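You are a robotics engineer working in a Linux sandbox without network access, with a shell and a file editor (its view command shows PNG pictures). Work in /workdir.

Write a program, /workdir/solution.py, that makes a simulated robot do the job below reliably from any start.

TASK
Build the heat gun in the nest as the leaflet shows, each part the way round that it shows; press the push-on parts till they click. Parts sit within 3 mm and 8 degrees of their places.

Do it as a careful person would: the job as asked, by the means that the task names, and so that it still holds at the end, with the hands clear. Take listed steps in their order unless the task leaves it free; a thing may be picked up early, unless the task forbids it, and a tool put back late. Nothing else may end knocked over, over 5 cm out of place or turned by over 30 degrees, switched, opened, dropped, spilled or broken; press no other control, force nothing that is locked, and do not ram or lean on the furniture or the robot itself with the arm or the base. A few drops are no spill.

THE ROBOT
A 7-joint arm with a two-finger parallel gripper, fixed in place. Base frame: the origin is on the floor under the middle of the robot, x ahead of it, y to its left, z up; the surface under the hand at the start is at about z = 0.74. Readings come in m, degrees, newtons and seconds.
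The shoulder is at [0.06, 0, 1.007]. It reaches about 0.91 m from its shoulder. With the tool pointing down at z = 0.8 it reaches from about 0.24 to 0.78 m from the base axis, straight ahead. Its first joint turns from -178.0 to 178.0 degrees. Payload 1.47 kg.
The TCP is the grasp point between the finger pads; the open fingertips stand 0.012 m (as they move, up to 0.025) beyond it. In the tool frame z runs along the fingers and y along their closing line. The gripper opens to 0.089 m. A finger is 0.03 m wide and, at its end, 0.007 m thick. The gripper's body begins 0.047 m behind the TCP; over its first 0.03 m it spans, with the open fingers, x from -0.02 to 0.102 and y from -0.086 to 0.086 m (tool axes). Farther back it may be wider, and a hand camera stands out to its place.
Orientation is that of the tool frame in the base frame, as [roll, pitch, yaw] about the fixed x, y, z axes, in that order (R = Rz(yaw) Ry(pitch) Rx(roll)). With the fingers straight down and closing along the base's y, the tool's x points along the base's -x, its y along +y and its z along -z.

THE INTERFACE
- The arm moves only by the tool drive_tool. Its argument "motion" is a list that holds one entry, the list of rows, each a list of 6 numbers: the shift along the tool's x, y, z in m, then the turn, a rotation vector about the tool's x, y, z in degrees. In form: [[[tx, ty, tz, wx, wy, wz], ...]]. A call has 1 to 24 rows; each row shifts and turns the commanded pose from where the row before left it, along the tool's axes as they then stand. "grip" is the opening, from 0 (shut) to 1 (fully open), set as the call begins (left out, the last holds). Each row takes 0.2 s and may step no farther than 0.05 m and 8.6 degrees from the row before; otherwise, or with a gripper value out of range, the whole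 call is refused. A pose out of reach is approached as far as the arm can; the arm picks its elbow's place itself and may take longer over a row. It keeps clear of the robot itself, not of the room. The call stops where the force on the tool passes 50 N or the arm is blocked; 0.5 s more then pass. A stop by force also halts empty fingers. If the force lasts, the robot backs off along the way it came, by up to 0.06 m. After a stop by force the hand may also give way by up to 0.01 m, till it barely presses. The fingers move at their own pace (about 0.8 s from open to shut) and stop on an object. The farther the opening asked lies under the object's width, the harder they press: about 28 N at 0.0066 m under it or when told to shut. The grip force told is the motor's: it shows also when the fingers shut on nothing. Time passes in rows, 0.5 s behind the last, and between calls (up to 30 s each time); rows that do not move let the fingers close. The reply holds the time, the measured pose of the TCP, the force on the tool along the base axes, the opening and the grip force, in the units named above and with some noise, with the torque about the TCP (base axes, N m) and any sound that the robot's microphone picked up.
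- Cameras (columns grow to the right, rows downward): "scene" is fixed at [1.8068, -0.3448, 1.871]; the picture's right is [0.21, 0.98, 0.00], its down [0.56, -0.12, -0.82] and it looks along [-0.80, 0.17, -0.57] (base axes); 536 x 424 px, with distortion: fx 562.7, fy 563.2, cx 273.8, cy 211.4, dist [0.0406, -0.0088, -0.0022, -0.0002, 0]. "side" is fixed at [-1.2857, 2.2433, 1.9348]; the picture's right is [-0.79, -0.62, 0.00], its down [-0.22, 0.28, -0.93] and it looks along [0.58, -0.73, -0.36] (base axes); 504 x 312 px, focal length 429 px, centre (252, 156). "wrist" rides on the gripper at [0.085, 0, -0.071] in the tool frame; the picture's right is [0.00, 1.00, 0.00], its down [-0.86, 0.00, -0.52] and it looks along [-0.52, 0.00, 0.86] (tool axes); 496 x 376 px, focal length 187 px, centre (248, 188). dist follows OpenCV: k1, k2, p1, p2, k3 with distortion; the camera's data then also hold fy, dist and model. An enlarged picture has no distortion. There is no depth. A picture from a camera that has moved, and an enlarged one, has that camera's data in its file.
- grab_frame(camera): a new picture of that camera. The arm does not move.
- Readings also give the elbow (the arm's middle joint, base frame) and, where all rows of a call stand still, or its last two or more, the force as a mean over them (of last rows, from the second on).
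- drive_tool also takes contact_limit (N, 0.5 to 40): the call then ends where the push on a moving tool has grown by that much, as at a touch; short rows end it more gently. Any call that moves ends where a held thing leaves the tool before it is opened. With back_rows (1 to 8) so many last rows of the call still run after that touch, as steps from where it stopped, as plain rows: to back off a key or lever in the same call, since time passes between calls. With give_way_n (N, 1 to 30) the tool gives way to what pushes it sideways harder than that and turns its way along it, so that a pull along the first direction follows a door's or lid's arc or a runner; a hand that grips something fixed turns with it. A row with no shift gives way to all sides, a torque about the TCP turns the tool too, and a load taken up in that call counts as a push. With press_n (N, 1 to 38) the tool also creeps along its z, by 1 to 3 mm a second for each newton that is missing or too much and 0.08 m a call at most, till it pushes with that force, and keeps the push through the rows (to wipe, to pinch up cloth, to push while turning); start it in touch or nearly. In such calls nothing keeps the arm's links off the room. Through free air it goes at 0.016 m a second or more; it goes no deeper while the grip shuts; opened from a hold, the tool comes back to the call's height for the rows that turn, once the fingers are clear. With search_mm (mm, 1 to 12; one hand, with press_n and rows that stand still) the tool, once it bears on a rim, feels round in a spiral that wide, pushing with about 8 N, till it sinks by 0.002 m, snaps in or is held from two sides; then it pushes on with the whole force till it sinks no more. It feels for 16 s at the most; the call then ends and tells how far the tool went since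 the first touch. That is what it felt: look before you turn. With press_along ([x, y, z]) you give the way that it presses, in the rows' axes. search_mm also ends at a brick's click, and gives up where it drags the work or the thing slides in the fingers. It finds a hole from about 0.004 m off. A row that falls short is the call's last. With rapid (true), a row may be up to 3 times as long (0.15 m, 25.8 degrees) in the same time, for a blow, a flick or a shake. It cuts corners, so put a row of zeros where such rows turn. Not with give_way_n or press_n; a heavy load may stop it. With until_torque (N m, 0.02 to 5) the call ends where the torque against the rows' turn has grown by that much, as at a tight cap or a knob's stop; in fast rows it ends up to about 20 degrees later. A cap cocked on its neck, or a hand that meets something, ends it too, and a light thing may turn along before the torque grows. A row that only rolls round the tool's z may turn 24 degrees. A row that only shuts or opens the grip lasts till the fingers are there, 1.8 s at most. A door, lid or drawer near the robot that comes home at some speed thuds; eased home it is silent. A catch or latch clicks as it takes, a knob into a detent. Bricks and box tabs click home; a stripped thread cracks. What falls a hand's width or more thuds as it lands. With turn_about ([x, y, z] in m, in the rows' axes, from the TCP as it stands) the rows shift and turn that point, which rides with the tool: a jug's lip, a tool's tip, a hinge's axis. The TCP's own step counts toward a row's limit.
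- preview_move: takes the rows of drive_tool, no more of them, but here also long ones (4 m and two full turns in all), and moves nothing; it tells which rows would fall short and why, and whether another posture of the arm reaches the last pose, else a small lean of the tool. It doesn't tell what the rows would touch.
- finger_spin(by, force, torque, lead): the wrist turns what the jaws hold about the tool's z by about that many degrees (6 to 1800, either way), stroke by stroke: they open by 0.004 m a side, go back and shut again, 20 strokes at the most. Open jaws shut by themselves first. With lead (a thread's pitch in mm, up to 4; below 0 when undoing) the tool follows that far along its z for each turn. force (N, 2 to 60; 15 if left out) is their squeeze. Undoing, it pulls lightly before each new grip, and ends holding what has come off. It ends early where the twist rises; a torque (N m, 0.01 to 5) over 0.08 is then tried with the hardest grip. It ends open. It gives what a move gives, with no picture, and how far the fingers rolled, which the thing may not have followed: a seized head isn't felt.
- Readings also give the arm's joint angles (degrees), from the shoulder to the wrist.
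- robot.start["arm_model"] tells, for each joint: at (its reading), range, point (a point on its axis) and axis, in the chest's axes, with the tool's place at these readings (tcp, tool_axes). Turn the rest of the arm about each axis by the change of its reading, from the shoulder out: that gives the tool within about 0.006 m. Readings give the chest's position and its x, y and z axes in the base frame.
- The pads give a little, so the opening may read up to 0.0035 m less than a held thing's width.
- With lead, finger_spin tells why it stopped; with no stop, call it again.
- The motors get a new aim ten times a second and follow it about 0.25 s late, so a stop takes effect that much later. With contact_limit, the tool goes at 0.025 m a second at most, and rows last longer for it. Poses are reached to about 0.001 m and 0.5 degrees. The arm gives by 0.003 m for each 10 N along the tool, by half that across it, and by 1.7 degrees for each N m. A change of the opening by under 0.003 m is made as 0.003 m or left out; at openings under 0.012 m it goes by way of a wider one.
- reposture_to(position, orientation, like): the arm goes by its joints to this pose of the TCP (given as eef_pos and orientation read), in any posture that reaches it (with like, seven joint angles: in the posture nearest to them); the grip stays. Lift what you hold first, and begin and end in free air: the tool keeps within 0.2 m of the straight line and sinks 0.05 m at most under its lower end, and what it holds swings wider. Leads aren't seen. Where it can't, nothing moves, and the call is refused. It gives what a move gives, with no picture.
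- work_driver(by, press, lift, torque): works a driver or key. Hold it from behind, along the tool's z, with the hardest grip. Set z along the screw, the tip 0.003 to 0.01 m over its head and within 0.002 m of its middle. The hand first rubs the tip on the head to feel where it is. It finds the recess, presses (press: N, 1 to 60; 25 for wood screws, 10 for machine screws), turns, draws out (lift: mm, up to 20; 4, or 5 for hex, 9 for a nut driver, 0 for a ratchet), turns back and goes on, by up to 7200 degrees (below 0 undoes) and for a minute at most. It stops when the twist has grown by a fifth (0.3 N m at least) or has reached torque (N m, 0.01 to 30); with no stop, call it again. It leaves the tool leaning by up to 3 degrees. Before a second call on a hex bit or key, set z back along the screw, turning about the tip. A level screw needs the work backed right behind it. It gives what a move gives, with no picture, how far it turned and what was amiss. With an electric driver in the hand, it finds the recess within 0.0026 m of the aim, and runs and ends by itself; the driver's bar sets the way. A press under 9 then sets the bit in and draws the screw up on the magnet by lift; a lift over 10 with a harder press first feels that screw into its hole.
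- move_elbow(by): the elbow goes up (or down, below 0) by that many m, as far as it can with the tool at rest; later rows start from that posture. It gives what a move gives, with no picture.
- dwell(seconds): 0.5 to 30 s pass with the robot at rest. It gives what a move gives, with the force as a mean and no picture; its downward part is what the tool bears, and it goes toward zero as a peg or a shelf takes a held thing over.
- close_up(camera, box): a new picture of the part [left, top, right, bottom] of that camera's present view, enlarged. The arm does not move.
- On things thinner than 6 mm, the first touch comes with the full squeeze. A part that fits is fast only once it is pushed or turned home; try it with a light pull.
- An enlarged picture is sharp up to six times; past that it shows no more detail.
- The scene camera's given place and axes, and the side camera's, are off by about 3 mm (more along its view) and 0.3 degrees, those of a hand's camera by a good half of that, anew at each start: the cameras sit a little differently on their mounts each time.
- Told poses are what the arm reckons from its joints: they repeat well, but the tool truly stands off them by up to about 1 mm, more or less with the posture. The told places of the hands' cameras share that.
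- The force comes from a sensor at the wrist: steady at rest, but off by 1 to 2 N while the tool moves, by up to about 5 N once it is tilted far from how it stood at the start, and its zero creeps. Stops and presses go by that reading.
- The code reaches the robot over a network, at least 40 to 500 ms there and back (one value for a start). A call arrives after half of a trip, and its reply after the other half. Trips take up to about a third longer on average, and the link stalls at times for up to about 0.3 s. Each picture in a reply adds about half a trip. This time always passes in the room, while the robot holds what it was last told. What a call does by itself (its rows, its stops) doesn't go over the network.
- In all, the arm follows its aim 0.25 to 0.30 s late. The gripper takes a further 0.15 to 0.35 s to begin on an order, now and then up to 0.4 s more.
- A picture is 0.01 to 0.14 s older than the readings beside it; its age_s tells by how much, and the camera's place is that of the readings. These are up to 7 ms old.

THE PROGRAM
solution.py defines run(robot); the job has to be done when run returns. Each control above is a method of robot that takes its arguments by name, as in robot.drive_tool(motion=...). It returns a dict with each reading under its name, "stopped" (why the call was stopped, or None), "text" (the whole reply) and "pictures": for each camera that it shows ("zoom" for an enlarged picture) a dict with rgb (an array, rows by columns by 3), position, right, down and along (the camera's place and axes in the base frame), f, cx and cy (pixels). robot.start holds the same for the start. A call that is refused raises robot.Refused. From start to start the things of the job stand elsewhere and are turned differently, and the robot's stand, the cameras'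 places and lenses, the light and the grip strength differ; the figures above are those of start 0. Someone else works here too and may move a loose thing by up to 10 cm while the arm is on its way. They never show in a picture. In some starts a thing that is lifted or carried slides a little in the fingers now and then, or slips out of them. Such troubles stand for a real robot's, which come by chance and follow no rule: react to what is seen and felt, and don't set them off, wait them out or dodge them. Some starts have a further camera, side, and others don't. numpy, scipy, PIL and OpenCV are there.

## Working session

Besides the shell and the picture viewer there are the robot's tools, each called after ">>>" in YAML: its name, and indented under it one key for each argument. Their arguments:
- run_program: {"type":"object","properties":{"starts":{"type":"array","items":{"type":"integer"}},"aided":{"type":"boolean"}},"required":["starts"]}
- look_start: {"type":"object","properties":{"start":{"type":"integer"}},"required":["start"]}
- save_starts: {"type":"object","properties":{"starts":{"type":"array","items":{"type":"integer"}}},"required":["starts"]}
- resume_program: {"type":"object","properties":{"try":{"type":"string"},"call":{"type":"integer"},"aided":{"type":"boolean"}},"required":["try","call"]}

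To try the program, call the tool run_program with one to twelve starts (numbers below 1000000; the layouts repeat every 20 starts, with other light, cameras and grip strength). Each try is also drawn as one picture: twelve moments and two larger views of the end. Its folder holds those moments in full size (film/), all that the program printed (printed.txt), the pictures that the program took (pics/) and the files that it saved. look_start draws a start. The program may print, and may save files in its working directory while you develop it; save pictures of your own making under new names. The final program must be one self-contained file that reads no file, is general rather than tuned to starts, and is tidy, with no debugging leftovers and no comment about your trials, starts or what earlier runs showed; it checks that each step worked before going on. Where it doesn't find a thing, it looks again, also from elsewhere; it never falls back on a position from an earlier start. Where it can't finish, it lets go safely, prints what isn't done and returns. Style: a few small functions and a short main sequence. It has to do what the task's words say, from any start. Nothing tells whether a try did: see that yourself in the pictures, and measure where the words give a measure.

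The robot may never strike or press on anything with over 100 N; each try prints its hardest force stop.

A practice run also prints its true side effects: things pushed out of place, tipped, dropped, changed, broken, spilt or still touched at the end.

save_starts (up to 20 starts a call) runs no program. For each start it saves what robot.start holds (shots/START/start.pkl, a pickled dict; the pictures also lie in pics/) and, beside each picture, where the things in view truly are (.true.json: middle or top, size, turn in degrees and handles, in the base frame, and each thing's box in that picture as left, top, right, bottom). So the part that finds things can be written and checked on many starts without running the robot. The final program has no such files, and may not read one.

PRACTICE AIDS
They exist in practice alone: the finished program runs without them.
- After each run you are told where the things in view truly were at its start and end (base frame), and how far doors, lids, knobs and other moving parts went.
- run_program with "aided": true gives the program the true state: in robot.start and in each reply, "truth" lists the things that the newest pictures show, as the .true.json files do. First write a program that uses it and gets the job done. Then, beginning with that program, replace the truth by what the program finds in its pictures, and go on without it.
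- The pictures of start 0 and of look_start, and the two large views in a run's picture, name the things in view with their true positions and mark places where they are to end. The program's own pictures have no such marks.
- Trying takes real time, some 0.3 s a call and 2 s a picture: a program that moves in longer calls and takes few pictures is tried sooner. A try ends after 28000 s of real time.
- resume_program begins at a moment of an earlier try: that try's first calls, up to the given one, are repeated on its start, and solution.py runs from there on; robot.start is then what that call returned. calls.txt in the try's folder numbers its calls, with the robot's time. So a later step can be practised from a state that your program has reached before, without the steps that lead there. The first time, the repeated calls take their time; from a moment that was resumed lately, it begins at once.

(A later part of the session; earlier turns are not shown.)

```bash
cd /workdir; cat src/a_geometry.py src/b_models.py
```

```text
"""Builds the heat gun in its nest, step by step as the leaflet shows.

Things are found by fitting solid models to the edges in the wrist camera's pictures.
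Lengths are in mm and angles in degrees; poses are 4x4 matrices in the base frame.
"""
from collections import namedtuple
from functools import lru_cache
from itertools import product, takewhile

import cv2
import numpy as np
from scipy.spatial import ConvexHull
from scipy.spatial.transform import Rotation

inv, norm = np.linalg.inv, np.linalg.norm
X, Y, Z = np.eye(3)


# ---------------------------------------------------------------- geometry

def pose(x=0, y=0, z=0, rx=0, ry=0, rz=0):
    """A pose from a shift and a rotation vector."""
    T = np.eye(4)
    T[:3, :3] = Rotation.from_rotvec([rx, ry, rz], degrees=True).as_matrix()
    T[:3, 3] = x, y, z
    return T


def unpose(T):
    return np.r_[T[:3, 3], Rotation.from_matrix(T[:3, :3]).as_rotvec(degrees=True)]


def apply(T, points):
    return np.asarray(points, float) @ T[:3, :3].T + T[:3, 3]


def unit(v):
    return v / (norm(v, axis=-1, keepdims=True) + 1e-12)


def angle(a, b):
    return np.degrees(np.arctan2(norm(np.cross(a, b)), a @ b))


def bearing(v):
    return np.degrees(np.arctan2(v[1], v[0]))


def wrap(degrees):
    return (degrees + 180) % 360 - 180


def swing(a, b):
    """The least rotation that takes direction a to direction b."""
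    axis = np.cross(a, b)
    return pose(0, 0, 0, *unit(axis if norm(axis) > 1e-6 else np.cross(a, [1, 2, 3])) * angle(a, b))


def about(point, T):
    """The motion T, made about a point instead of the origin."""
    return pose(*point) @ T @ pose(*-point)


def grid(xs, ys, zs=(0,)):
    return np.stack(np.meshgrid(xs, ys, zs, indexing="ij"), -1).reshape(-1, 3).astype(float)


def box(x0, x1, y0, y1, z0, z1, bevel=0):
    """Corners of a box whose top edges are bevelled."""
    top = grid((x0 + bevel, x1 - bevel), (y0 + bevel, y1 - bevel), (z1,))
    return np.r_[grid((x0, x1), (y0, y1), (z0, z1 - bevel)), top]


def prism(outline, z0, z1):
    return np.array([(x, y, z) for x, y in outline for z in (z0, z1)], float)


def bar(section, x0, x1):
    return np.array([(x, y, z) for y, z in section for x in (x0, x1)], float)


def lathe(*profile, sides=32):
    """Points of a round solid about z, from (radius, z) pairs."""
    a = (np.arange(sides) + 0.5) * 2 * np.pi / sides
    return np.concatenate([np.c_[r * np.cos(a), r * np.sin(a), 0 * a + z] for r, z in profile])


def placed(T, *solids):
    return [apply(T, solid) for solid in solids]


def paired(*solids):
    """The solids and their mirror images across y = 0."""
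    return [solid * [1, side, 1] for solid in solids for side in (1, -1)]


def hull_planes(hull):
    return np.unique(hull.equations.round(5), axis=0)


def hull_edges(hull, step):
    """Points along a hull's edges, each with the edge's direction and the normals of its two faces."""
    n, edges = hull.equations[:, :3], []
    for i, k in np.argwhere(hull.neighbors > np.arange(len(n))[:, None]):
        j = hull.neighbors[i, k]
        if n[i] @ n[j] < 0.9999:
            a, b = hull.points[np.delete(hull.simplices[i], k)]
            count = max(1, int(norm(b - a) / step))
            edges += [(a + (b - a) * (m + 0.5) / count, unit(b - a), n[i], n[j]) for m in range(count)]
    return edges


class Shape:
    """A union of convex solids. Those given as `bulk` fill space, but their edges are not looked for."""

    def __init__(self, *solids, bulk=(), step=1.5):
        self.solids = [*solids, *bulk]
        hulls = [ConvexHull(points) for points in self.solids]
        self.faces = [hull_planes(hull) for hull in hulls]
        self.first = np.cumsum([0] + [len(p) for p in self.faces[:-1]])
        self.planes = np.concatenate(self.faces).astype(np.float32)
        self.edges = np.array([e for hull in hulls[:len(solids)] for e in hull_edges(hull, step)])
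        self.corners = np.concatenate(self.solids)
        self.centre = np.average([s.mean(0) for s in self.solids], 0, [hull.volume for hull in hulls])
        self.radius = norm(self.corners - self.centre, axis=1).max()

    def hides(self, points, eye):
        """Which points this shape hides from the eye."""
        rays = unit(eye - points)
        hidden = norm(np.cross(self.centre - points, rays), axis=1) < self.radius
        gap = points[hidden].astype(np.float32) @ self.planes[:, :3].T + self.planes[:, 3] + 0.03
        rate = rays[hidden].astype(np.float32) @ self.planes[:, :3].T + 1e-9
        if len(gap):
            enter = np.maximum.reduceat(np.where(rate < 0, -gap / rate, 0), self.first, axis=1)
            leave = np.minimum.reduceat(np.where(rate > 0, -gap / rate, 1e9), self.first, axis=1)
            hidden[hidden] = (enter < leave).any(axis=1)
        return hidden

    def outline(self, eye, most=1200):
        """Points and directions of the silhouettes and creases that show from the eye."""
        p, t, n1, n2 = self.edges.transpose(1, 0, 2)
        ray = unit(eye - p)
        a, b = (ray * n1).sum(1) > 0, (ray * n2).sum(1) > 0
        sharp = (n1 * n2).sum(1) < 0.87
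        keep = np.flatnonzero(((a != b) | (a & sharp)) & (np.abs((ray * t).sum(1)) < 0.95))
        keep = keep[::len(keep) // most + 1]
        keep = keep[~self.hides(p[keep], eye)]
        return p[keep], t[keep]


# ---------------------------------------------------------------- models
# The gun's frame: x runs along the barrel from its rear end, z = 0 is where the halves meet.

HANDLE = pose(96, rz=-15)
NEST_HEIGHT = 53
POCKETS = {"cutout": (0, -43.1, 24, 12), "switch": (-8, -69, 16, 26), "board": (0, -105.9, 26, 32),
           "capacitor": (0, -135.4, 26, 12), "inlet": (0, -157.3, 24, 17)}
TRIGGER_PIN = pose(9.46, -62)


def finger_tip(gap):
    """How far the fingertips stand beyond the TCP at an opening."""
    return np.sqrt(55 ** 2 - (gap / 2 - 9) ** 2) - 30.1


def finger_solids(gap):
    plate = [(x * side, z) for x, z in [(13, 0), (16, -3), (16, -40)] for side in (1, -1)]
    solids = [box(-15, 15, 0, 2, -38.5, -1.5), np.array([(x, y, z) for x, z in plate for y in (2, 6.95)]),
              box(-8, 8, 6, 13.9, -45, -11.7)]
    links = bar([(1, -48), (7, -38), (15, -38), (40, -62), (40, -75), (1, -75)], -17, 17)
    return paired(*placed(pose(0, gap / 2, finger_tip(gap)), *solids, links))


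def finger_shape(gap):
    solids = finger_solids(gap)
    return Shape(*solids[:6], bulk=solids[6:] + [box(-20, 20, -55, 55, -150, -47)])


def nest_shape():
    def cradle(half):
        post = bar([(half, -41), (half, -14), (half + 4, -7), (half + 12, -7), (half + 12, -41)], -9, 9)
        return *paired(post), box(-9, 9, -half, half, -41, -29)
    stop = bar([(0.5, -41), (0.5, -14), (4.5, -7), (12.5, -7), (12.5, -41)], -18, 18)
    return Shape(*placed(pose(29), *cradle(29.5)), *placed(pose(139), *cradle(29.5)), apply(pose(rz=90), stop),
                 *placed(HANDLE @ pose(y=-159, rz=-90), *cradle(25.5)), box(94, 164.4, -157, -143, -41, -40.9),
                 box(-22, 183.6, -189.7, 54.7, -NEST_HEIGHT, -41, 1.5), step=2.5)


def lower_shape():
    ribs = [(0, 3.1, 21), (10.2, 13.1, 21), (48.5, 51.4, 6), (55, 58.1, 14.3), (84, 87.1, 14.3), (90.65, 93.6, 9),
            (102.7, 111.7, 18.5), (116.8, 120, 17.8)]
    barrel = paired(box(0, 174, 26, 29, -8, 0), box(171, 189, 17.8, 24.3, -1, -0.05), box(138.5, 154.5, 24, 26, -1, 7, 0.7),
                    *[box(x0, x1, r + 1, 27, -4, -0.05) for x0, x1, r in ribs])
    handle = [box(-21, -18, -149, -33, -8, -0.05), box(18, 21, -149, -86.5, -8, -0.05), box(18, 21, -53.5, -24, -8, -0.05),
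              box(-25, -18, -168.8, -148.9, -8, 0), box(18, 25, -168.8, -148.9, -8, 0),
              apply(TRIGGER_PIN, lathe((2.35, -13), (2.35, 4), (1, 7), sides=16))]
    for x, y, width, length in POCKETS.values():
        for w, d, turn in (width, length, 0), (width, length, 180), (0.7 * length, width, 90), (0.7 * length, width, -90):
            handle += placed(pose(x, y, rz=turn), box(-w / 2, w / 2, d / 2 + 0.6, d / 2 + 2.6, -16.5, -3, 0.7))
    shell = paired(bar([(26, -8), (29, -8), (23, -23), (20, -20)], 0, 174), bar([(20, -20), (23, -23), (8, -29), (0, -29), (0, -26)], 0, 174))
    grip = [box(-20, 20, -150, -27, -21, -16.5), box(-25, 25, -168.8, -148.9, -29, -16.5), box(-21, -18, -168, -33, -17, -8),
            box(18, 21, -168, -24, -17, -12), box(16, 18, -129, -121, -8, 7), box(-18, -16, -129, -121, -8, 7)]
    return Shape(*barrel, *placed(HANDLE, *handle), bulk=shell + placed(HANDLE, *grip), step=2)


def upper_shape():
    def arch(half, height, radius):
        a = np.linspace(0, np.pi / 2, 6)
        side = np.r_[[(half, 0)], np.c_[half - radius + radius * np.cos(a), height - radius + radius * np.sin(a)]]
        return np.r_[side, side * [-1, 1]]
    vents = [box(19.2 + 6 * i, 21.8 + 6 * i, -11, 11, 28, 29.1) for i in range(6)]
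    handle = placed(HANDLE @ pose(rz=-90), bar(arch(21, 21.5, 13), 20, 150), bar([(25, 0), (25, 22), (18, 29), (-18, 29), (-25, 22), (-25, 0)], 148.9, 168.8),
                    box(64.85, 116.8, -3.06, 3.06, 15, 23.4))
    return Shape(bar(arch(29, 29, 21), 0.5, 7), bar(arch(29, 29, 21), 7, 173.6), bar(arch(24, 24, 23.9), 170, 188.5), *handle, *vents,
                 apply(pose(75.2), lathe((3.1, 28), (3.1, 36), (2.1, 37), sides=16)), box(106.2, 162, -6, 6, 28, 29.1), step=2)


def block(width, length, height, *marks):
    """A bevelled block with marks (x0, x1, y0, y1) on its top."""
    body = box(-width / 2, width / 2, -length / 2, length / 2, 0, height, 1)
    return body, *[box(*mark, height - 1, height + 0.1 + 0.02 * i) for i, mark in enumerate(marks)]


def disc(half, *radii):
    return Shape(lathe((24, -half), (25, 1 - half), (25, half - 1), (24, half)),
                 *[lathe((r, -half - 0.05 * i), (r, half + 0.05 * i)) for i, r in enumerate(radii, 1)])


def rings(z, *radii):
    """Circles that show on a flat face at height z."""
    return [lathe((r, z - 0.05 * i), (r, z + 0.05 * i), sides=32 if r > 8 else 16) for i, r in enumerate(radii, 1)]


class Thing:
    """Something on the table: its shape, its main colour, and its pose once it has been found."""

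    def __init__(self, name, colour, shape, rests=None, turns=1):
        self.name, self.colour, self.shape, self.turns = name, colour, shape, turns
        self.rests = rests or [pose(z=-shape.corners[:, 2].min())]
        self.pose = None

    @property
    def centre(self):
        return apply(self.pose, self.shape.centre)


ROUND = 24


class Part(Thing):
    """A part of the gun.

    seat: its place in the gun's frame. turns: how many turns about its z look alike (ROUND if all do).
    holds: where the fingers can pinch it. ups: its directions that can point up at rest, the usual one first.
    depth: how far it goes into or onto its seat. push: the way it is pushed on, if it is a push-on part.
    """

    def __init__(self, name, colour, shape, seat, holds, ups, depth, turns=1, push=None, two_faced=False):
        super().__init__(name, colour, shape, [resting(shape, up) for up in ups], turns)
        self.seat, self.holds, self.depth, self.push = seat, holds, depth, push
        self.alike = [pose(rz=360 * i / turns) @ pose(rx=flip) for i in range(turns) for flip in (0, 180)[:1 + two_faced]]


def resting(shape, up):
    """The pose in which a shape comes to rest on z = 0 when put down with this direction up."""
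    planes = hull_planes(ConvexHull(shape.corners))
    for _ in range(4):
        rate = planes[:, :3] @ -up
        plane = planes[np.argmax(rate / -(planes[:, :3] @ shape.centre + planes[:, 3]))]
        up = -unit(plane[:3])
    return pose(z=-plane[3]) @ swing(up, Z)


def hold(width, frame, across, up):
    """A pinch along the frame's y, on faces that span the given ranges of its x and z."""
    return width, frame, grid(np.linspace(*across, 13), (0,), np.linspace(*up, 13))


def block_holds(width, length, height):
    return [hold(width, pose(rz=90), (-length / 2, length / 2), (1, height - 1)),
            hold(length, pose(), (-width / 2, width / 2), (1, height - 1))]


def round_hold(radius, z0, z1):
    return hold(2 * radius, pose(), (0, 0), (z0, z1))


def face_hold(thickness, middle, radius):
    width, frame, patch = hold(thickness, pose(z=middle, rx=90), (-radius, radius), (-radius, radius))
    return width, frame, patch[norm(patch, axis=1) < radius + 0.01]


def gun_parts():
    """The parts, in the leaflet's order."""
    def in_pocket(name, colour, height, *solids, turns=2, ups=(Z, X, Y, -Z)):
        x, y, width, length = POCKETS[name]
        return Part(name, colour, Shape(*solids), HANDLE @ pose(x, y, -16.5), block_holds(width, length, height), ups, 14, turns)

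    every_way = Z, X, -X, Y, -Y, -Z
    terminals = [(-2.5, 2.5, y - 1.5, y + 1.5) for y in (-7, 0, 7)]
    fins = [box(4.1 * i - 0.85, 4.1 * i + 0.85, -3, 14, 2, 28.5) for i in range(-2, 3)]
    blade = [(4.6, 4.5), (7.9, 7.3), (15.9, 7.3), (21.15, -22.6), (12.5, -23.1), (4.6, -22.6)]
    housing_holds = lambda z0, z1: [hold(42, HANDLE @ pose(rz=90), (-90, -40), (z0, z1)), hold(58, pose(), (35, 60), (z0, z1))]
    return [
        Part("lower half", "green", lower_shape(), pose(), housing_holds(-8, 0), [Z], 22),
        Part("heater", "plain", Shape(lathe((20.7, 0), (21.5, 0.8), (21.5, 3.2), (20.7, 4)), lathe((17.45, 4), (17.45, 127.8))),
             pose(112.25, ry=90), [round_hold(17.45, 30, 110)], [X], 22, ROUND),
        Part("vane ring", "blue", disc(4, 20.4, 10.3), pose(98.15, ry=90), [face_hold(8, 0, 24), round_hold(25, -3, 3)],
             [X, Z], 25, ROUND, two_faced=True),
        Part("motor", "plain", Shape(lathe((13.9, 0), (13.9, 6)), lathe((13.9, 6), (13.9, 36.5), (12.7, 37.7)), lathe((4.5, 37), (4.5, 39.4), (3.9, 40)),
                                     lathe((1.57, 38), (1.57, 54), (0.9, 55), sides=16)),
             pose(90, ry=-90), [round_hold(13.9, 1, 36)], [Z, X], 14, ROUND),
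        Part("fan wheel", "plain", Shape(lathe((22.5, 0), (22.5, 1.5)), lathe((22.5, 14.5), (22.5, 16)), *rings(16, 16, 5, 1.9), *rings(0, 1.9), bulk=[lathe((20, 1), (20, 15))]),
             pose(47, ry=-90), [face_hold(16, 8, 22), round_hold(22.2, 0, 16)], [Z, X, -Z], 14, ROUND, push=X),
        Part("air grille", "dark", disc(3, 18.7), pose(6.65, ry=90), [face_hold(6, 0, 24), round_hold(25, -2, 2)],
             [X, Z], 25, ROUND, two_faced=True),
        Part("trigger", "red", Shape(prism(blade, 0, 23), lathe((5.75, 0), (5.75, 23)), *rings(23, 2.9), *rings(0, 2.9)), HANDLE @ TRIGGER_PIN @ pose(z=-11.5),
             [hold(30.2, pose(y=-7.8), (8, 16), (0, 23))], every_way, 19),
        in_pocket("switch", "plain", 28, *block(16, 26, 28, (-5.5, 5.5, -10, 10), *terminals)),
        Part("board", "blue", Shape(box(-13, 13, -16, 16, 0, 4, 0.5), box(-9, 9, -14.6, -5.5, 2, 19.4, 1), *fins), HANDLE @ pose(*POCKETS["board"][:2], -16.5),
             [hold(18.1, pose(rz=90), (-3, 14), (4, 28.5))], (Z, X, -X, Y, -Y, -Z), 14),
        in_pocket("cutout", "plain", 28, *block(24, 12, 28, (5, 9, -2.5, 2.5), (-9, -5, -2.5, 2.5))),
        in_pocket("inlet", "plain", 30, *block(24, 17, 30, (4, 8, 2.5, 7.5), (-8, -4, 2.5, 7.5)), prism([(-5, 0), (5, 0), (0, -7)], 29, 30.1), turns=1, ups=every_way),
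        in_pocket("capacitor", "yellow", 28, *block(26, 12, 28)),
        Part("upper half", "green", upper_shape(), pose(), housing_holds(0, 8), [Z], 14, push=-Z),
        Part("heat shield", "dark", Shape(lathe((28.7, 0), (28.7, 17.5), (24.5, 44)), *rings(0, 26.2), *rings(44, 18.35)),
             pose(174, ry=90), [round_hold(28.5, 0, 17.5)], [X, Z, -Z], 67, ROUND, push=-X),
        Part("nozzle", "plain", Shape(lathe((19.8, 0), (19.8, 18), (6, 39.5)), lathe((6, 39.5), (5.7, 54)), *rings(0, 18.7)),
             pose(222, ry=90), [round_hold(19.8, 0, 18)], [X - 0.4 * Z, Z], 19, ROUND, push=-X),
        Part("knob", "red", Shape(lathe((11.05, 0), (11.05, 12.7), (9.7, 14))), pose(75.2, z=29.5), [round_hold(11, 0, 13)],
             [Z, X, -Z], 8, ROUND, push=-Z),
        Part("grip pad", "dark", Shape(box(-11.5, 11.5, -32, 32, 0, 10.5, 1.5)), HANDLE @ pose(y=-90.8, z=21),
             [hold(23, pose(rz=90), (-16, 16), (0, 9))], [Z, X, -Z], 3, 2, push=-Z),
    ]


RACK_PLACES = {"heater": pose(-65.7, 39.6, 31.8, ry=90), "vane ring": pose(59.2, -26.2, 34, ry=90),
               "air grille": pose(15.4, -26.2, 34, ry=90), "heat shield": pose(-73.7, -26.5, 37.9, ry=90)}


def fixtures():
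    """The leaflet on its stand, the nest and the rack."""
    sheet = apply(pose(ry=30.5), box(0, 2, -213.3, 213.3, 0, 330))
    stand = np.r_[apply(pose(3), sheet), grid((210,), (-213, 213))]
    cradles = [box(x - 8, x + 8, -50, -2, 0, 20) for x in (15.4, 59.2)] + [box(-72, -30, -50, -2, 0, 24), box(-50, 45, 20, 60, 0, 24)]
    return (Thing("leaflet", "plain", Shape(sheet, bulk=[stand], step=6), [pose()]), Thing("nest", "brown", nest_shape()),
            Thing("rack", "brown", Shape(box(-80.4, 80.4, -64.7, 64.7, 0, 5.5, 1), bulk=cradles, step=2.5)))
```

```bash
cd /workdir; cat src/c_vision.py src/d_planning.py
```

```text
# ---------------------------------------------------------------- vision

FLAT = (5, 5, 0, 0, 0, 5)
LEAST_SHARE = {"plain": 0.15, "dark": 0.4, "green": 0.3, "blue": 0.05, "red": 0.4, "brown": 0.04, "yellow": 0.4}


def chroma(rgb):
    level = np.log(cv2.GaussianBlur(rgb.astype(np.float32), (0, 0), 1) + 4)
    return level[..., ::2] - level[..., 1:2]


def sample(image, uv, mode=cv2.INTER_LINEAR):
    """The image's values at a 2-D array of pixel positions."""
    return cv2.remap(image, uv.astype(np.float32), None, mode)


class View:
    """A wrist picture with its camera's pose, the fingers that show in it and its edges."""

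    def __init__(self, picture, mount, wood, fingers):
        self.rgb, self.wood, self.fingers = picture["rgb"], wood, fingers
        self.f, self.centre = picture["f"], np.array([picture["cx"], picture["cy"]]) - 0.5
        told = np.eye(4)
        told[:3] = np.array([picture["right"], picture["down"], picture["along"], np.multiply(picture["position"], 1000)]).T
        self.camera = pose(*unpose(told)) @ mount
        image = cv2.GaussianBlur(self.rgb.astype(np.float32), (0, 0), 1.0)
        self.gx, self.gy = (cv2.Sobel(image, cv2.CV_32F, i, 1 - i, scale=1 / 8) for i in (1, 0))
        self.level = cv2.GaussianBlur(image, (0, 0), 2.0) + 25
        self.grain = float(np.median(norm((self.gx / self.level)[::4, ::4], axis=2))) + 0.001

    @property
    def eye(self):
        return self.camera[:3, 3]

    def project(self, points):
        q = apply(inv(self.camera), points)
        return self.f * q[..., :2] / np.maximum(q[..., 2:], 1) + self.centre

    def inside(self, uv, margin=3):
        return ((uv > margin) & (uv < np.array(self.rgb.shape[1::-1]) - margin)).all(-1)

    def tint(self, colour):
        """The pixels of a colour; "table" for the table's own, "plain" for other greys and whites."""
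        off = chroma(self.rgb) - self.wood
        red, blue = off[..., 0] + 0.05, off[..., 1] - 0.13
        table = norm(off, axis=2) < 0.05
        plain = ~table & (np.abs(red) < 0.2) & (np.abs(blue + 0.05) < 0.3)
        dark = self.level[..., 1] - 25 < 0.55 * np.percentile(self.rgb[..., 1], 90)
        return {"table": table & ~dark, "plain": plain, "dark": ~table & dark & (np.abs(red) < 0.35), "green": (red < -0.35) & (blue < -0.2),
                "blue": blue > 0.25, "red": red > 0.45, "brown": red > 0.3, "yellow": (blue < -0.6) & (red > -0.05) & (red < 0.45)}[colour].astype(np.float32)

    def on_level(self, uv, z):
        """The points at height z that show at these pixel positions."""
        rays = np.c_[(uv - self.centre) / self.f, np.ones(len(uv))] @ self.camera[:3, :3].T
        return self.eye + rays * (z - self.eye[2]) / np.minimum(rays[:, 2:], -0.05)

    def silhouette(self, shape, T):
        mask = np.zeros(self.rgb.shape[:2], np.uint8)
        for solid in placed(T, *shape.solids):
            uv = np.clip(self.project(solid), -9000, 9000).round().astype(np.int32)
            if (apply(inv(self.camera), solid)[:, 2] > 0).any():
                cv2.fillConvexPoly(mask, cv2.convexHull(uv), 1)
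        return mask

    def seen(self, shape, T, others=(), most=1200):
        """The shape's edge points that show in this picture, and their edges' normals there."""
        p, t = shape.outline(apply(inv(T), self.eye), most)
        p, t = apply(T, p), t @ T[:3, :3].T
        keep = self.inside(self.project(p))
        for other, U in [*others, self.fingers]:
            if other is not shape and keep.any():
                keep[keep] = ~other.hides(apply(inv(U), p[keep]), apply(inv(U), self.eye))
        p, t = p[keep], t[keep]
        return p, unit(self.project(p + 0.1 * t) - self.project(p))[:, ::-1] * [1, -1]

    def edge_offsets(self, uv, normal, sigma):
        """How far along each normal the picture's nearest edge lies (pixels), and how sure that is."""
        steps = np.arange(-int(2.5 * sigma) - 2, int(2.5 * sigma) + 3.0)
        line = uv[:, None] + steps[:, None] * normal[:, None]
        level = np.maximum(sample(self.level, uv[:, None]), 25)
        gx, gy = sample(self.gx, line) / level, sample(self.gy, line) / level
        nx, ny = normal[:, 0, None, None], normal[:, 1, None, None]
        g = np.maximum(norm(gx * nx + gy * ny, axis=2) - norm(gx * ny - gy * nx, axis=2), 0)
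        left, mid, right = g[:, :-2], g[:, 1:-1], g[:, 2:]
        peak = (mid > left) & (mid >= right)
        at = steps[1:-1] + peak * 0.5 * (right - left) / np.maximum(2 * mid - left - right, 1e-9)
        w = peak * mid ** 2 / (mid ** 2 + (4 * self.grain) ** 2) * np.sqrt(mid / (mid + 0.03)) * np.exp(-0.5 * (at / sigma) ** 2)
        total = w.sum(1)
        return (w * at).sum(1) / (total + 1e-9), total / (total + 0.15)

    def edge_maps(self, spread):
        """For eight directions of the normal, how near a good edge each pixel is."""
        maps, size = [], 2 * int(spread) + 1
        table = cv2.GaussianBlur(cv2.medianBlur(self.tint("table"), 5), (0, 0), 1.5)
        gx, gy = self.gx / self.level, self.gy / self.level
        tx, ty = (cv2.Sobel(table, cv2.CV_32F, i, 1 - i, scale=1 / 8) for i in (1, 0))
        for a in np.arange(8) * np.pi / 8:
            g = np.maximum(norm(gx * np.cos(a) + gy * np.sin(a), axis=2) - 2 * norm(gx * np.sin(a) - gy * np.cos(a), axis=2), 0)
            border = np.maximum(np.abs(tx * np.cos(a) + ty * np.sin(a)) - 2 * np.abs(tx * np.sin(a) - ty * np.cos(a)), 0)
            g = (g ** 2 / (g ** 2 + (4 * self.grain) ** 2 + 0.015 ** 2) + 3 * border).astype(np.float32)
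            maps.append(cv2.blur(cv2.dilate(g, np.ones((size, size))), (size, size)))
        return np.array(maps)


def edge_equations(view, shape, T, reach, others, *frames):
    """Normal equations for small motions of the shape in the given frames, and how well each edge point is matched."""
    p, normal = view.seen(shape, T, others)
    if len(p) < 3:
        return 0, 0, np.zeros(len(p))
    q = apply(inv(view.camera), p)
    offset, weight = view.edge_offsets(view.project(p), normal, np.clip(reach * view.f / np.median(q[:, 2]), 0.8, 30))
    push = np.c_[normal, -(normal * q[:, :2]).sum(1) / q[:, 2]] @ view.camera[:3, :3].T
    J = np.hstack([np.c_[push @ F[:3, :3], np.radians(np.cross(p - F[:3, 3], push)) @ F[:3, :3]] for F in frames])
    weighted = J.T * weight / (0.3 + reach) ** 2
    return weighted @ J, weighted @ (offset * q[:, 2] / view.f), weight


def reaches(first):
    """Shrinking distances within which an edge is looked for."""
    return [*np.geomspace(first, 0.15, 4 + int(2.5 * np.log(first / 0.15))), 0.15]


def fit(shape, T, views, slack=FLAT, reach=2, others=(), axes=np.eye(4)):
    """Moves the shape onto the edges in the views, by about `slack` along and about the axes. Gives the pose and a score."""
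    stiffness, moved = (np.array(slack) + 1e-4) ** -2, np.zeros(6)
    for reach in reaches(reach):
        frame = pose(*apply(T, shape.centre), *unpose(axes)[3:])
        H, b, weights = zip(*[edge_equations(view, shape, T, reach, others, frame) for view in views])
        step = np.linalg.solve(sum(H) + np.diag(stiffness), sum(b) - stiffness * moved)
        T, moved = frame @ pose(*step) @ inv(frame) @ T, moved + step
    weights = np.concatenate(weights)
    return T, weights.sum() / (len(weights) + 5)


def calibrate(shape, T, views, finger_views):
    """Finds how the camera truly sits on the hand, from views of one fixed thing and of the fingers."""
    stiffness, moved, mount = np.array([5, 5, 10, .05, .05, 5, 2, 2, 2, .2, .2, .2]) ** -2, np.zeros(12), pose()
    for reach in reaches(3) + [0.15] * 2:
        H, b = np.diag(stiffness), -stiffness * moved
        for view in views:
            dH, db, _ = edge_equations(view, shape, T, reach, (), T, view.camera)
            H, b = H + dH, b + db
        for view in finger_views:
            dH, db, _ = edge_equations(view, *view.fingers, reach, (), view.camera)
            H[6:, 6:], b[6:] = H[6:, 6:] + dH, b[6:] + db
        step = np.linalg.solve(H, b)
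        T, mount, moved = T @ pose(*step[:6]), mount @ pose(*-step[6:]), moved + step
        for view in views + finger_views:
            view.camera = view.camera @ pose(*-step[6:])
    return T, mount


def lying_poses(thing, rests, spot):
    """The thing on a surface point, in each of these rests and turned every way that looks different."""
    for rest in rests:
        upright = abs(rest[2, 2]) > 0.99
        rest = pose(*-apply(rest, thing.shape.centre)[:2]) @ rest
        for yaw in np.arange(0, 360 / thing.turns if upright else 360, 15 if upright and thing.turns == ROUND else 7.5):
            yield pose(*spot, rz=yaw) @ rest


def search(thing, view, poses, radius, others=()):
    """The best fit of a thing in a view, from any of these poses shifted by up to `radius`. Gives the pose and a score."""
    shape, pitch = thing.shape, max(1.5, min(7, thing.shape.radius / 20), radius / 40)
    steps = np.arange(-radius, radius + pitch, pitch)
    shifts = grid(steps, steps)
    shifts = shifts[norm(shifts, axis=1) <= radius]
    maps = view.edge_maps(0.5 * pitch * view.f / norm(view.eye - poses[0][:3, 3]))
    tint, ranked = view.tint(thing.colour), []
    inner = np.concatenate([0.6 * s.mean(0) + 0.4 * s[::len(s) // 4] for s in shape.solids])
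    inner = inner[::len(inner) // 30 + 1]
    for T in poses:
        p, normal = view.seen(shape, T, most=250)
        p, bins = p[::len(p) // 70 + 1], np.round(np.arctan2(normal[:, 1], normal[:, 0]) * 8 / np.pi).astype(int)[::len(p) // 70 + 1] % 8
        edges = sum(sample(maps[k], view.project(p[bins == k, None] + shifts), cv2.INTER_NEAREST).sum(0) for k in set(bins))
        colour = sample(tint, view.project(apply(T, inner)[:, None] + shifts), cv2.INTER_NEAREST).mean(0)
        merit = edges / (len(p) + 5) * np.minimum(1, 0.3 + 2.5 * colour)
        ranked.append((merit.max(), pose(*shifts[merit.argmax()]) @ T, colour[merit.argmax()]))
    ranked.sort(key=lambda entry: -entry[0])
    fits = [fit(shape, T, [view], FLAT, 0.8 * pitch, others) for _, T, colour in ranked[:6] if colour > 0.03]
    fits = [(T, score) for T, score in fits if colour_share(thing, T, view) > LEAST_SHARE[thing.colour]]
    return max(fits, key=lambda found: found[1], default=(None, 0))


def colour_share(thing, T, view):
    """How much of the thing's silhouette has its main colour."""
    mask = view.silhouette(thing.shape, T) > view.silhouette(*view.fingers)
    return view.tint(thing.colour)[mask].sum() / (mask.sum() + 1)


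def table_outline(views, z):
    """The corners of the table top, as far as the views show it."""
    points = []
    for view in views:
        table = cv2.erode(cv2.medianBlur(view.tint("table"), 5), np.ones((25, 25)), borderValue=0)
        points += [view.on_level(np.argwhere(cv2.dilate(table, np.ones((21, 21)))[::3, ::3])[:, ::-1] * 3, z)]
    points = np.concatenate(points)
    return points[ConvexHull(points[:, :2]).vertices]


def blobs(view, outline, known):
    """What shows on the table besides the known things: each patch's middle, radius and area."""
    pixels = np.argwhere(np.ones(view.rgb.shape[:2]))[:, ::-1]
    points, sides = view.on_level(pixels, outline[0, 2]), ConvexHull(outline[:, :2]).equations
    on_table = (points[:, :2] @ sides[:, :2].T + sides[:, 2]).max(1).reshape(view.rgb.shape[:2]) < -3
    scale = norm(view.eye - view.on_level(np.array([view.rgb.shape[1::-1]]) / 2, outline[0, 2])) / view.f
    explained = sum(view.silhouette(*entry) for entry in [*known, view.fingers])
    mask = on_table & (view.tint("table") == 0) & (cv2.dilate(explained, np.ones((2 * int(6 / scale) + 1,) * 2)) == 0)
    mask = cv2.morphologyEx(mask.astype(np.uint8), cv2.MORPH_OPEN, np.ones((int(4 / scale) + 1,) * 2))
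    count, labels = cv2.connectedComponents(mask)
    for label in range(1, count):
        patch = view.on_level(pixels[labels.ravel() == label], outline[0, 2] + 12)
        if len(patch) * scale ** 2 > 90:
            yield patch.mean(0), norm(patch - patch.mean(0), axis=1).max(), len(patch) * scale ** 2


# ---------------------------------------------------------------- planning

DOWN = pose(rx=180)
MARGINS = (0.5, 1, 2, 4, 7)
Move = namedtuple("Move", "merit pick grasp width spread goal short")


def cloud(solid, step):
    """Points all over a convex solid's surface."""
    hull = ConvexHull(solid)
    points = grid(*[np.linspace(a, b, int((b - a) / step) + 2) for a, b in zip(solid.min(0), solid.max(0))])
    depth = (points @ hull.equations[:, :3].T + hull.equations[:, 3]).max(1)
    return np.r_[solid, points[(depth < 0.01) & (depth > -0.6 * step)], [edge[0] for edge in hull_edges(hull, step)]]


BODY = np.concatenate([cloud(solid, 11) for solid in (
    np.r_[box(-22, 22, -52, 52, -50, -44), box(-36, 36, -58, 58, -120, -110)], lathe((48, -110), (52, -290), sides=8),
    box(68, 112, -20, 20, -108, -58), bar([(-9, -125), (9, -125), (9, -85), (-9, -85)], 30, 80))])
FINGER = np.concatenate([cloud(solid, step) for solid, step in zip(finger_solids(0)[::2], (2.4, 2.4, 3.5, 7))]) - finger_tip(0) * Z


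@lru_cache(maxsize=64)
def hand(gap):
    """Points on the hand at an opening, in the tool's frame."""
    return np.concatenate([*paired(FINGER + [0, gap / 2, finger_tip(gap)]), BODY])


class Relief:
    """A height map of the things around a place, and copies of it that are widened by each of MARGINS."""
    CELL, SIZE = 0.5, 1300

    def __init__(self, place, floor, things):
        self.corner = place[:2] - self.CELL * self.SIZE / 2
        height = np.full((self.SIZE, self.SIZE), floor, np.float32)
        for shape, T in things:
            for solid, planes in zip(placed(T, *shape.solids), shape.faces):
                self.add(height, solid, planes @ inv(T))
        self.layers = []
        for cells in np.diff(np.r_[0, MARGINS]) / self.CELL:
            height = cv2.dilate(height, cv2.getStructuringElement(cv2.MORPH_ELLIPSE, (2 * int(cells) + 1,) * 2))
            self.layers.append(height)

    def cells(self, points):
        return np.clip((points[:, :2] - self.corner) / self.CELL + 0.5, 0, self.SIZE - 1).astype(int).T

    def add(self, height, solid, planes):
        (i0, j0), (i1, j1) = self.cells(solid).min(1), self.cells(solid).max(1) + 1
        x, y = self.corner[0] + self.CELL * np.arange(i0, i1)[:, None], self.corner[1] + self.CELL * np.arange(j0, j1)
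        top, bottom = np.inf, -np.inf
        for a, b, c, d in planes:
            if c > -1e-4:
                top = np.minimum(top, -(a * x + b * y + d) / max(c, 1e-4))
            else:
                bottom = np.maximum(bottom, -(a * x + b * y + d) / c)
        height[i0:i1, j0:j1] = np.maximum(height[i0:i1, j0:j1], np.where(top >= bottom, top, 0))

    def room(self, points, above=0.8):
        """The widest of MARGINS that the points keep from everything that rises to within `above` of them, or 0."""
        i, j = self.cells(points)
        return max([0, *takewhile(lambda margin: (points[:, 2] - above > self.layers[MARGINS.index(margin)][i, j]).all(), MARGINS)])


def posture(tool, shoulder):
    """The tool's lean (two rotation-vector parts) and its twist, both seen from the shoulder's bearing."""
    local = pose(rz=-bearing(tool[:3, 3] - shoulder)) @ tool @ DOWN
    lean = swing(Z, local[:3, 2])
    return np.r_[unpose(lean)[3:5], bearing((inv(lean) @ local)[:3, 0])]


def from_posture(place, lean_and_twist, shoulder):
    rx, ry, twist = lean_and_twist
    return pose(*place, rz=bearing(place - shoulder)) @ pose(rx=rx, ry=ry) @ pose(rz=twist) @ DOWN


def strain(tool, shoulder):
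    """How awkward a tool pose is for the arm; infinite if it is out of reach."""
    along, wrist = tool[:3, 2], apply(tool, [0, 0, -247]) - shoulder
    stretch = np.hypot(wrist @ along, norm(np.cross(wrist, along)) - 76)
    if along[2] > -0.42 or stretch > 638 or norm(wrist[:2]) < 185:
        return np.inf
    sideways, outward, twist = posture(tool, shoulder)
    if abs(twist) > 168 - 0.6 * abs(sideways):
        return np.inf
    return 0.06 * np.hypot(sideways, outward) + 0.003 * abs(twist) + 0.03 * max(0, stretch - 600)


def pinches(part, width, turned, patch):
    """The good ways to shift a tool that is turned like this over a hold's faces, as (quality, grasp), best first."""
    points, centre, tip = apply(inv(turned), patch), apply(inv(turned), part.shape.centre), finger_tip(width)
    x, z = points[:, 0], points[:, 2]
    shifts = grid(np.arange(x.min() - 11, x.max() + 11, 1.5), (0,), z.min() - tip + np.r_[5:32:1.0])
    across, behind = 15 - np.abs(x - shifts[:, :1]), tip - 1.5 + shifts[:, 2:] - z
    depth = np.minimum(np.minimum(across, behind), np.minimum(37 - behind, (across + behind - 2) * 0.7))
    touch = (depth > 0.3) / np.maximum((depth > 0.3).sum(1, keepdims=True), 1)
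    middle = touch @ points
    span = np.sqrt(12 * np.maximum(touch @ (points ** 2).sum(1) - (middle ** 2).sum(1), 0))
    quality = np.minimum(depth.max(1), 10) + 0.3 * np.minimum(span, 22) - 0.04 * norm(middle - centre, axis=1) - 0.03 * np.abs(middle[:, 0] - shifts[:, 0])
    order = [i for i in np.argsort(-quality) if depth[i].max() > 3]
    return zip(quality[order], shifts[order])


def release_cost(tool, width, relief, way_in, path, shorts):
    """The cost of opening the hand at this pose, or a little short of it, and how far short."""
    best = np.inf, 0
    for short in shorts:
        room = MARGINS[-1]
        for back, gap in [(short, width), (short, open_gap(width, 2))] + [(back, width) for back in path]:
            room = room and min(room, relief.room(apply(tool, hand(gap)) - back * way_in))
        if room:
            best = min(best, (0.7 * short + 2.5 / room, short))
    return best


def open_gap(width, spread):
    return max(width + 2 * spread, 12.6)


def plan_move(part, goals, release, around, shoulder):
    """The best grasp that takes a part from where it is to one of the goals; release(tool, width) gives the cost there."""
    own, best = Relief(part.centre, 0, [(part.shape, part.pose)]), Move(-np.inf, *[None] * 6)

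    def options(poses, tool):
        costs = [(strain(T @ tool, shoulder), i) for i, T in enumerate(poses) if T[2] @ tool[:, 2] < -0.42 and abs(T[2] @ tool[:, 1]) < 0.3]
        return [(cost + 8 * abs(poses[i][2] @ tool[:, 1]), poses[i]) for cost, i in sorted(costs) if cost < np.inf]

    def pick_cost(tool, width):
        rooms = [(min(around.room(apply(tool, hand(gap)), 1.2) for gap in (width, open_gap(width, spread))), spread) for spread in (6, 2.5)]
        return min([(5 / room + 3 / spread, spread) for room, spread in rooms if room] or [(np.inf, 0)])

    sources, ways = [part.pose @ T for T in part.alike], []
    for (width, frame, patch), tilt, flip in product(part.holds, range(0, 360, 10), (0, 180)):
        turned = frame @ pose(ry=tilt) @ pose(rz=flip)
        ends = options(goals, turned)
        starts = ends and options(sources, turned)
        if starts:
            ways.append((min(c for c, _ in starts) + min(c for c, _ in ends), width, turned, apply(frame, patch), starts, ends))
    for least, width, turned, patch, starts, ends in sorted(ways, key=lambda way: way[0]):
        for quality, shift in pinches(part, width, turned, patch):
            if quality - least - 1.6 < best.merit + 0.2:
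                break
            grasp = turned @ pose(*shift)
            if not own.room(apply(starts[0][1] @ grasp, hand(width + 3))) or apply(starts[0][1] @ grasp, hand(width))[:, 2].min() < around.layers[0].min() + 1.2:
                continue
            (end, short), awkward, goal = min(((release(T @ grasp, width), cost, T) for cost, T in ends[:4]), key=lambda e: e[0][0] + e[1])
            for cost, source in starts:
                if quality - end - awkward - cost - 1.2 > best.merit:
                    start, spread = pick_cost(source @ grasp, width)
                    merit = quality - end - awkward - start - cost
                    if merit > best.merit and max(strain(T @ grasp, shoulder) for T in (source, goal)) < np.inf:
                        best = Move(merit, source, grasp, width, spread, goal, short)
    return best if best.width else None
```

```bash
cd /workdir; cat dev/mk.py dev/gv.py dev/t11.py dev/lib1.py; cat solution.py; ls v | head -80
```

```text
"""concatenate src/*.py -> dev/gun.py"""
import glob
open('/workdir/dev/gun.py','w').write(''.join(open(f).read() for f in sorted(glob.glob('/workdir/src/*.py'))))
import mk
from gun import *
import pickle,glob,time,tr
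np.set_printoptions(precision=2,suppress=True,linewidth=170)
M15=pose(-.1,.22,2.43,.14,-.05,.04)
FS=finger_shape(88.8)
def load(pat,mount=np.eye(4),wood=(0.1,-0.2)):
    vs=[]
    for f in sorted(glob.glob('/workdir/'+pat)):
        p=pickle.load(open(f,'rb')); T=p['tool'].copy()
        if abs(T[2,3])<10: T[:3,3]*=1000
        v=View(p,p.get('mount',mount),np.array(p.get('wood',wood)),(finger_shape(p['gap']) if 'gap' in p else FS,T)); v.name=f; v.tool=T; vs.append(v)
    return vs
def draw(v,items,sc=1,others=(),gamma=1):
    im=cv2.resize(np.ascontiguousarray(v.rgb[...,::-1]),None,fx=sc,fy=sc,interpolation=cv2.INTER_CUBIC)
    if gamma!=1: im=(255*(im/255.)**gamma).astype('uint8')
    for s,T in items:
        if T is None: continue
        p,n=v.seen(s,T,others)
        if len(p)<3: continue
        o,w=v.edge_offsets(v.project(p),n,max(.8,.15*v.f/norm(v.eye-p.mean(0))))
        for u,ww in zip(v.project(p),w):
            cv2.circle(im,tuple((((u+.5)*sc-.5)*16).astype(int)),12,(255,255,0) if ww>.4 else (255,0,255),-1,cv2.LINE_AA,4)
    return im
def sheet(ims,n,out='/workdir/v/a.png'):
    ims=list(ims); ims+=[ims[0]*0]*(-len(ims)%n)
    cv2.imwrite(out,np.vstack([np.hstack(ims[i:i+n]) for i in range(0,len(ims),n)]))
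NAMES={'lower half':'lower housing half','heater':'heater cartridge','motor':'fan motor','switch':'trigger switch','board':'speed board','cutout':'ceramic cutout','inlet':'mains inlet','capacitor':'block capacitor','upper half':'upper housing half','nozzle':'spot nozzle','knob':'heat knob'}
WOOD={0:(.07,-.16),2:(.075,-.11),5:(.12,-.2),13:(.11,-.2),19:(.135,-.28),6:(.093,-.2)}
from gv import *
import sys
parts=gun_parts(); leaf,nest,rack=fixtures(); SH=np.array([60,0,1007.])
print(len(hand(20)),len(BODY))
nest.pose=pose(515.05,194.45,793,rz=-90.07)@pose(-4.04); rack.pose=pose(577.6,-314.2,740,rz=-79.3); leaf.pose=pose(725,86,740,rz=-3)
s=15
for p in parts:
    if p.name in RACK_PLACES: p.pose=rack.pose@RACK_PLACES[p.name]; continue
    t=tr.T[NAMES.get(p.name,p.name)].get(s,dict(centre=(.343,-.327),yaw=0)); r=p.rests[0]; c=apply(r,(p.shape.corners.min(0)+p.shape.corners.max(0))/2)
    p.pose=pose(t['centre'][0]*1000,t['centre'][1]*1000,740,rz=t['yaw'])@pose(*-c[:2])@r
for p in parts:
    if p.name=='fan wheel': p.pose=pose(400,-100,740,rz=-80)@p.rests[1]
    t=time.time(); others=[(q.shape,q.pose) for q in parts+[leaf,nest,rack] if q is not p]
    around=Relief(p.centre,740,others); there=Relief(apply(nest.pose@p.seat,p.shape.centre),740,others); t1=time.time()-t
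    way=nest.pose[:3,:3]@(-Z if p.push is None else p.push)
    path=[p.depth/2,p.depth+3] if abs(way[2])<.5 else []
    m=plan_move(p,[nest.pose@p.seat@a for a in p.alike],lambda T,w:release_cost(T,w,there,way,path,[0,2,4,6]),around,SH)
    if m:
        U=inv(nest.pose)@m.goal@m.grasp; tip=apply(U,[0,0,finger_tip(m.width)])
        print(f'{p.name:11s} {t1:.1f} {time.time()-t:.1f}s merit {m.merit:.1f} w{m.width} spread {m.spread} short {m.short} tip',tip,'H',apply(inv(HANDLE),tip)[:2],'z',U[:3,2],'x',U[:3,0],'pick',posture(m.pick@m.grasp,SH).round(),release_cost(m.goal@m.grasp,m.width,there,way,path,[m.short])[0])
    else: print(p.name,'NONE',time.time()-t)
    p.pose=nest.pose@p.seat
import numpy as np, cv2, pickle, time, os, sys
from scipy.spatial.transform import Rotation as Rot
np.set_printoptions(precision=4,suppress=True,linewidth=160)
def frame(p=(0,0,0),turn=(0,0,0)):
    T=np.eye(4); T[:3,:3]=Rot.from_rotvec(turn,degrees=True).as_matrix(); T[:3,3]=p; return T
def RZ(a): return frame(turn=(0,0,a))
def RY(a): return frame(turn=(0,a,0))
def RX(a): return frame(turn=(a,0,0))
inv=np.linalg.inv
def rotvec(T): return Rot.from_matrix(T[:3,:3]).as_rotvec(degrees=True)
def wrap(a): return (a+180)%360-180
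def app(T,P): return np.asarray(P,float)@T[:3,:3].T+T[:3,3]
DOWN=RX(180)
CAM=np.array([0.085,0,-0.0718])
def polar(T):
    x,y,z=T[:3,3]; az=np.degrees(np.arctan2(y,x-0.06))
    L=RZ(-az)@T@DOWN; ax=np.cross([0,0,1],L[:3,2]); s=np.linalg.norm(ax)
    sw=ax/max(s,1e-9)*np.degrees(np.arctan2(s,L[2,2]))
    Q=frame(turn=-sw)@L
    return np.array([np.hypot(x-0.06,y),az,z,sw[0],sw[1],np.degrees(np.arctan2(Q[1,0],Q[0,0]))])
def unpolar(q):
    return frame((0.06,0,0))@RZ(q[1])@frame((q[0],0,q[2]),(q[3],q[4],0))@RZ(q[5])@DOWN
def proj(p,X):
    d=np.array(X)-p['position']; z=d@p['along']
    return np.stack([p['cx']+p['f']*(d@p['right'])/z,p['cy']+p['f']*(d@p['down'])/z],-1)
class Arm:
    def __init__(s,robot):
        s.r=robot; s.last=robot.start; s.cmd=s.T
    @property
    def T(s):
        T=frame(s.last['eef_pos']); T[:3,:3]=Rot.from_euler('xyz',s.last['orientation'],degrees=True).as_matrix(); return T
    def run(s,poses,**kw):
        for i in range(0,len(poses),24):
            rows=[]
            for T in poses[i:i+24]:
                D=inv(s.cmd)@T; rows.append([*map(float,D[:3,3]),*map(float,rotvec(D))]); s.cmd=T
            s.last=s.r.drive_tool(motion=[rows],**kw)
            if s.last['stopped']:
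                s.cmd=s.T; break
        return s.last
    def seg(s,A,B,step=0.04,ang=8):
        D=inv(A)@B; w=rotvec(D)
        n=max(1,int(np.ceil(max(np.linalg.norm(D[:3,3])/step,np.linalg.norm(w)/ang))))
        return [A@frame(D[:3,3]*k/n,w*k/n) for k in range(1,n+1)]
    def line(s,T,step=0.04,pad=0,**kw): return s.run(s.seg(s.cmd,T,step)+[T]*pad,**kw)
    def go(s,T,pad=1,**kw):
        a,b=polar(s.cmd),polar(T)
        if abs(a[5])>150:
            j=s.last['joint angles'][6]
            if a[5]*j>0: a[5]-=360*np.sign(a[5])
        d=np.abs(b-a); n=int(max(1,np.linalg.norm([d[0],np.radians(d[1])*max(a[0],b[0]),d[2]])/0.045,(d[1]+d[5]+np.hypot(d[3],d[4]))/8.3))+1
        return s.run([unpolar(a+(b-a)*k/n) for k in range(1,n+1)]+[T]*pad,**kw)
    def camT(s):
        C=np.eye(4); C[:3,:3]=np.array([[0,1,0],[-0.8563,0,-0.5165],[-0.5165,0,0.8563]]).T; C[:3,3]=CAM
        return s.T@C
    def zoom(s,X,size):
        q=app(inv(s.camT()),X); u,v=248+187.3*q[0]/q[2],188+187.3*q[1]/q[2]
        h=min(188,max(31.4,187.3*size/2*np.linalg.norm(q)/q[2]**2)); w=h*496/376
        u=np.clip(u,w,496-w); v=np.clip(v,h,376-h)
        p=s.r.close_up(camera='wrist',box=[float(u-w),float(v-h),float(u+w),float(v+h)])['pictures']['zoom']
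        p['tool']=s.T
        return p
    def show(s,t=''):
        l=s.last; print(t,l['time'],l['eef_pos'],l['orientation'],'F',l['contact_force'],'M',l['torque'],'gap',l['finger_gap'],l['grasp_force'],l['stopped'] or '',l.get('sound',''),l.get('sounds',''))
def view(X,heading,off,dist,lean=0):
    """tool pose: camera at dist from X, off degrees from the nadir, on the side `heading`"""
    c=frame(X)@RZ(heading)@RY(off)@frame((0,0,dist))
    T=frame(c[:3,3])@RZ(heading)@RY(lean)@DOWN
    return T@frame(-CAM)
def reach(T):
    z=T[:3,2]; w=T[:3,3]-0.247*z-[0.06,0,1.007]; a=w@z; b=np.linalg.norm(w-a*z)
    return np.hypot(a,b-0.076)
def save(name,p):
    pickle.dump(p,open(name+'.pkl','wb'))
import sys; sys.path.insert(0,'/workdir/dev')
from lib1 import *
import tr
def run(robot):
    a=Arm(robot); s=int(os.getcwd().split('start')[-1]); d=f'/workdir/sv/{s}'; os.makedirs(d,exist_ok=True)
    things={n:np.array(v[s%20]['centre']) for n,v in tr.T.items() if s%20 in v}
    for az in range(90,-91,-30):
        B=frame((0.06,0,0))@RZ(az)
        T=B@frame((0.58,0,1.17))@RY(-25)@DOWN@frame(-CAM)
        a.cmd=a.T; a.go(T,pad=1)
        p=robot.grab_frame(camera='wrist')['pictures']['wrist']; p['tool']=a.T; save(f'{d}/w_{az}',p)
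        for r,size in [(0.31,0.27),(0.53,0.33),(0.76,0.36)]:
            save(f'{d}/t_{az}_{r}',a.zoom(app(B,(r,0,0.74)),size))
        for n,X in things.items():
            if abs(np.degrees(np.arctan2(X[1],X[0]-.06))-az)<=15 and 'hous' not in n: save(f'{d}/z_{n.replace(" ","_")}',a.zoom(X,0.1))
a.png
b.png
c.png
d.png
leaf0.png
leaf1.png
leaf2.png
leaf3.png
m_scene0.png
m_scene1.png
m_wrist0.png
m_wrist1.png
```

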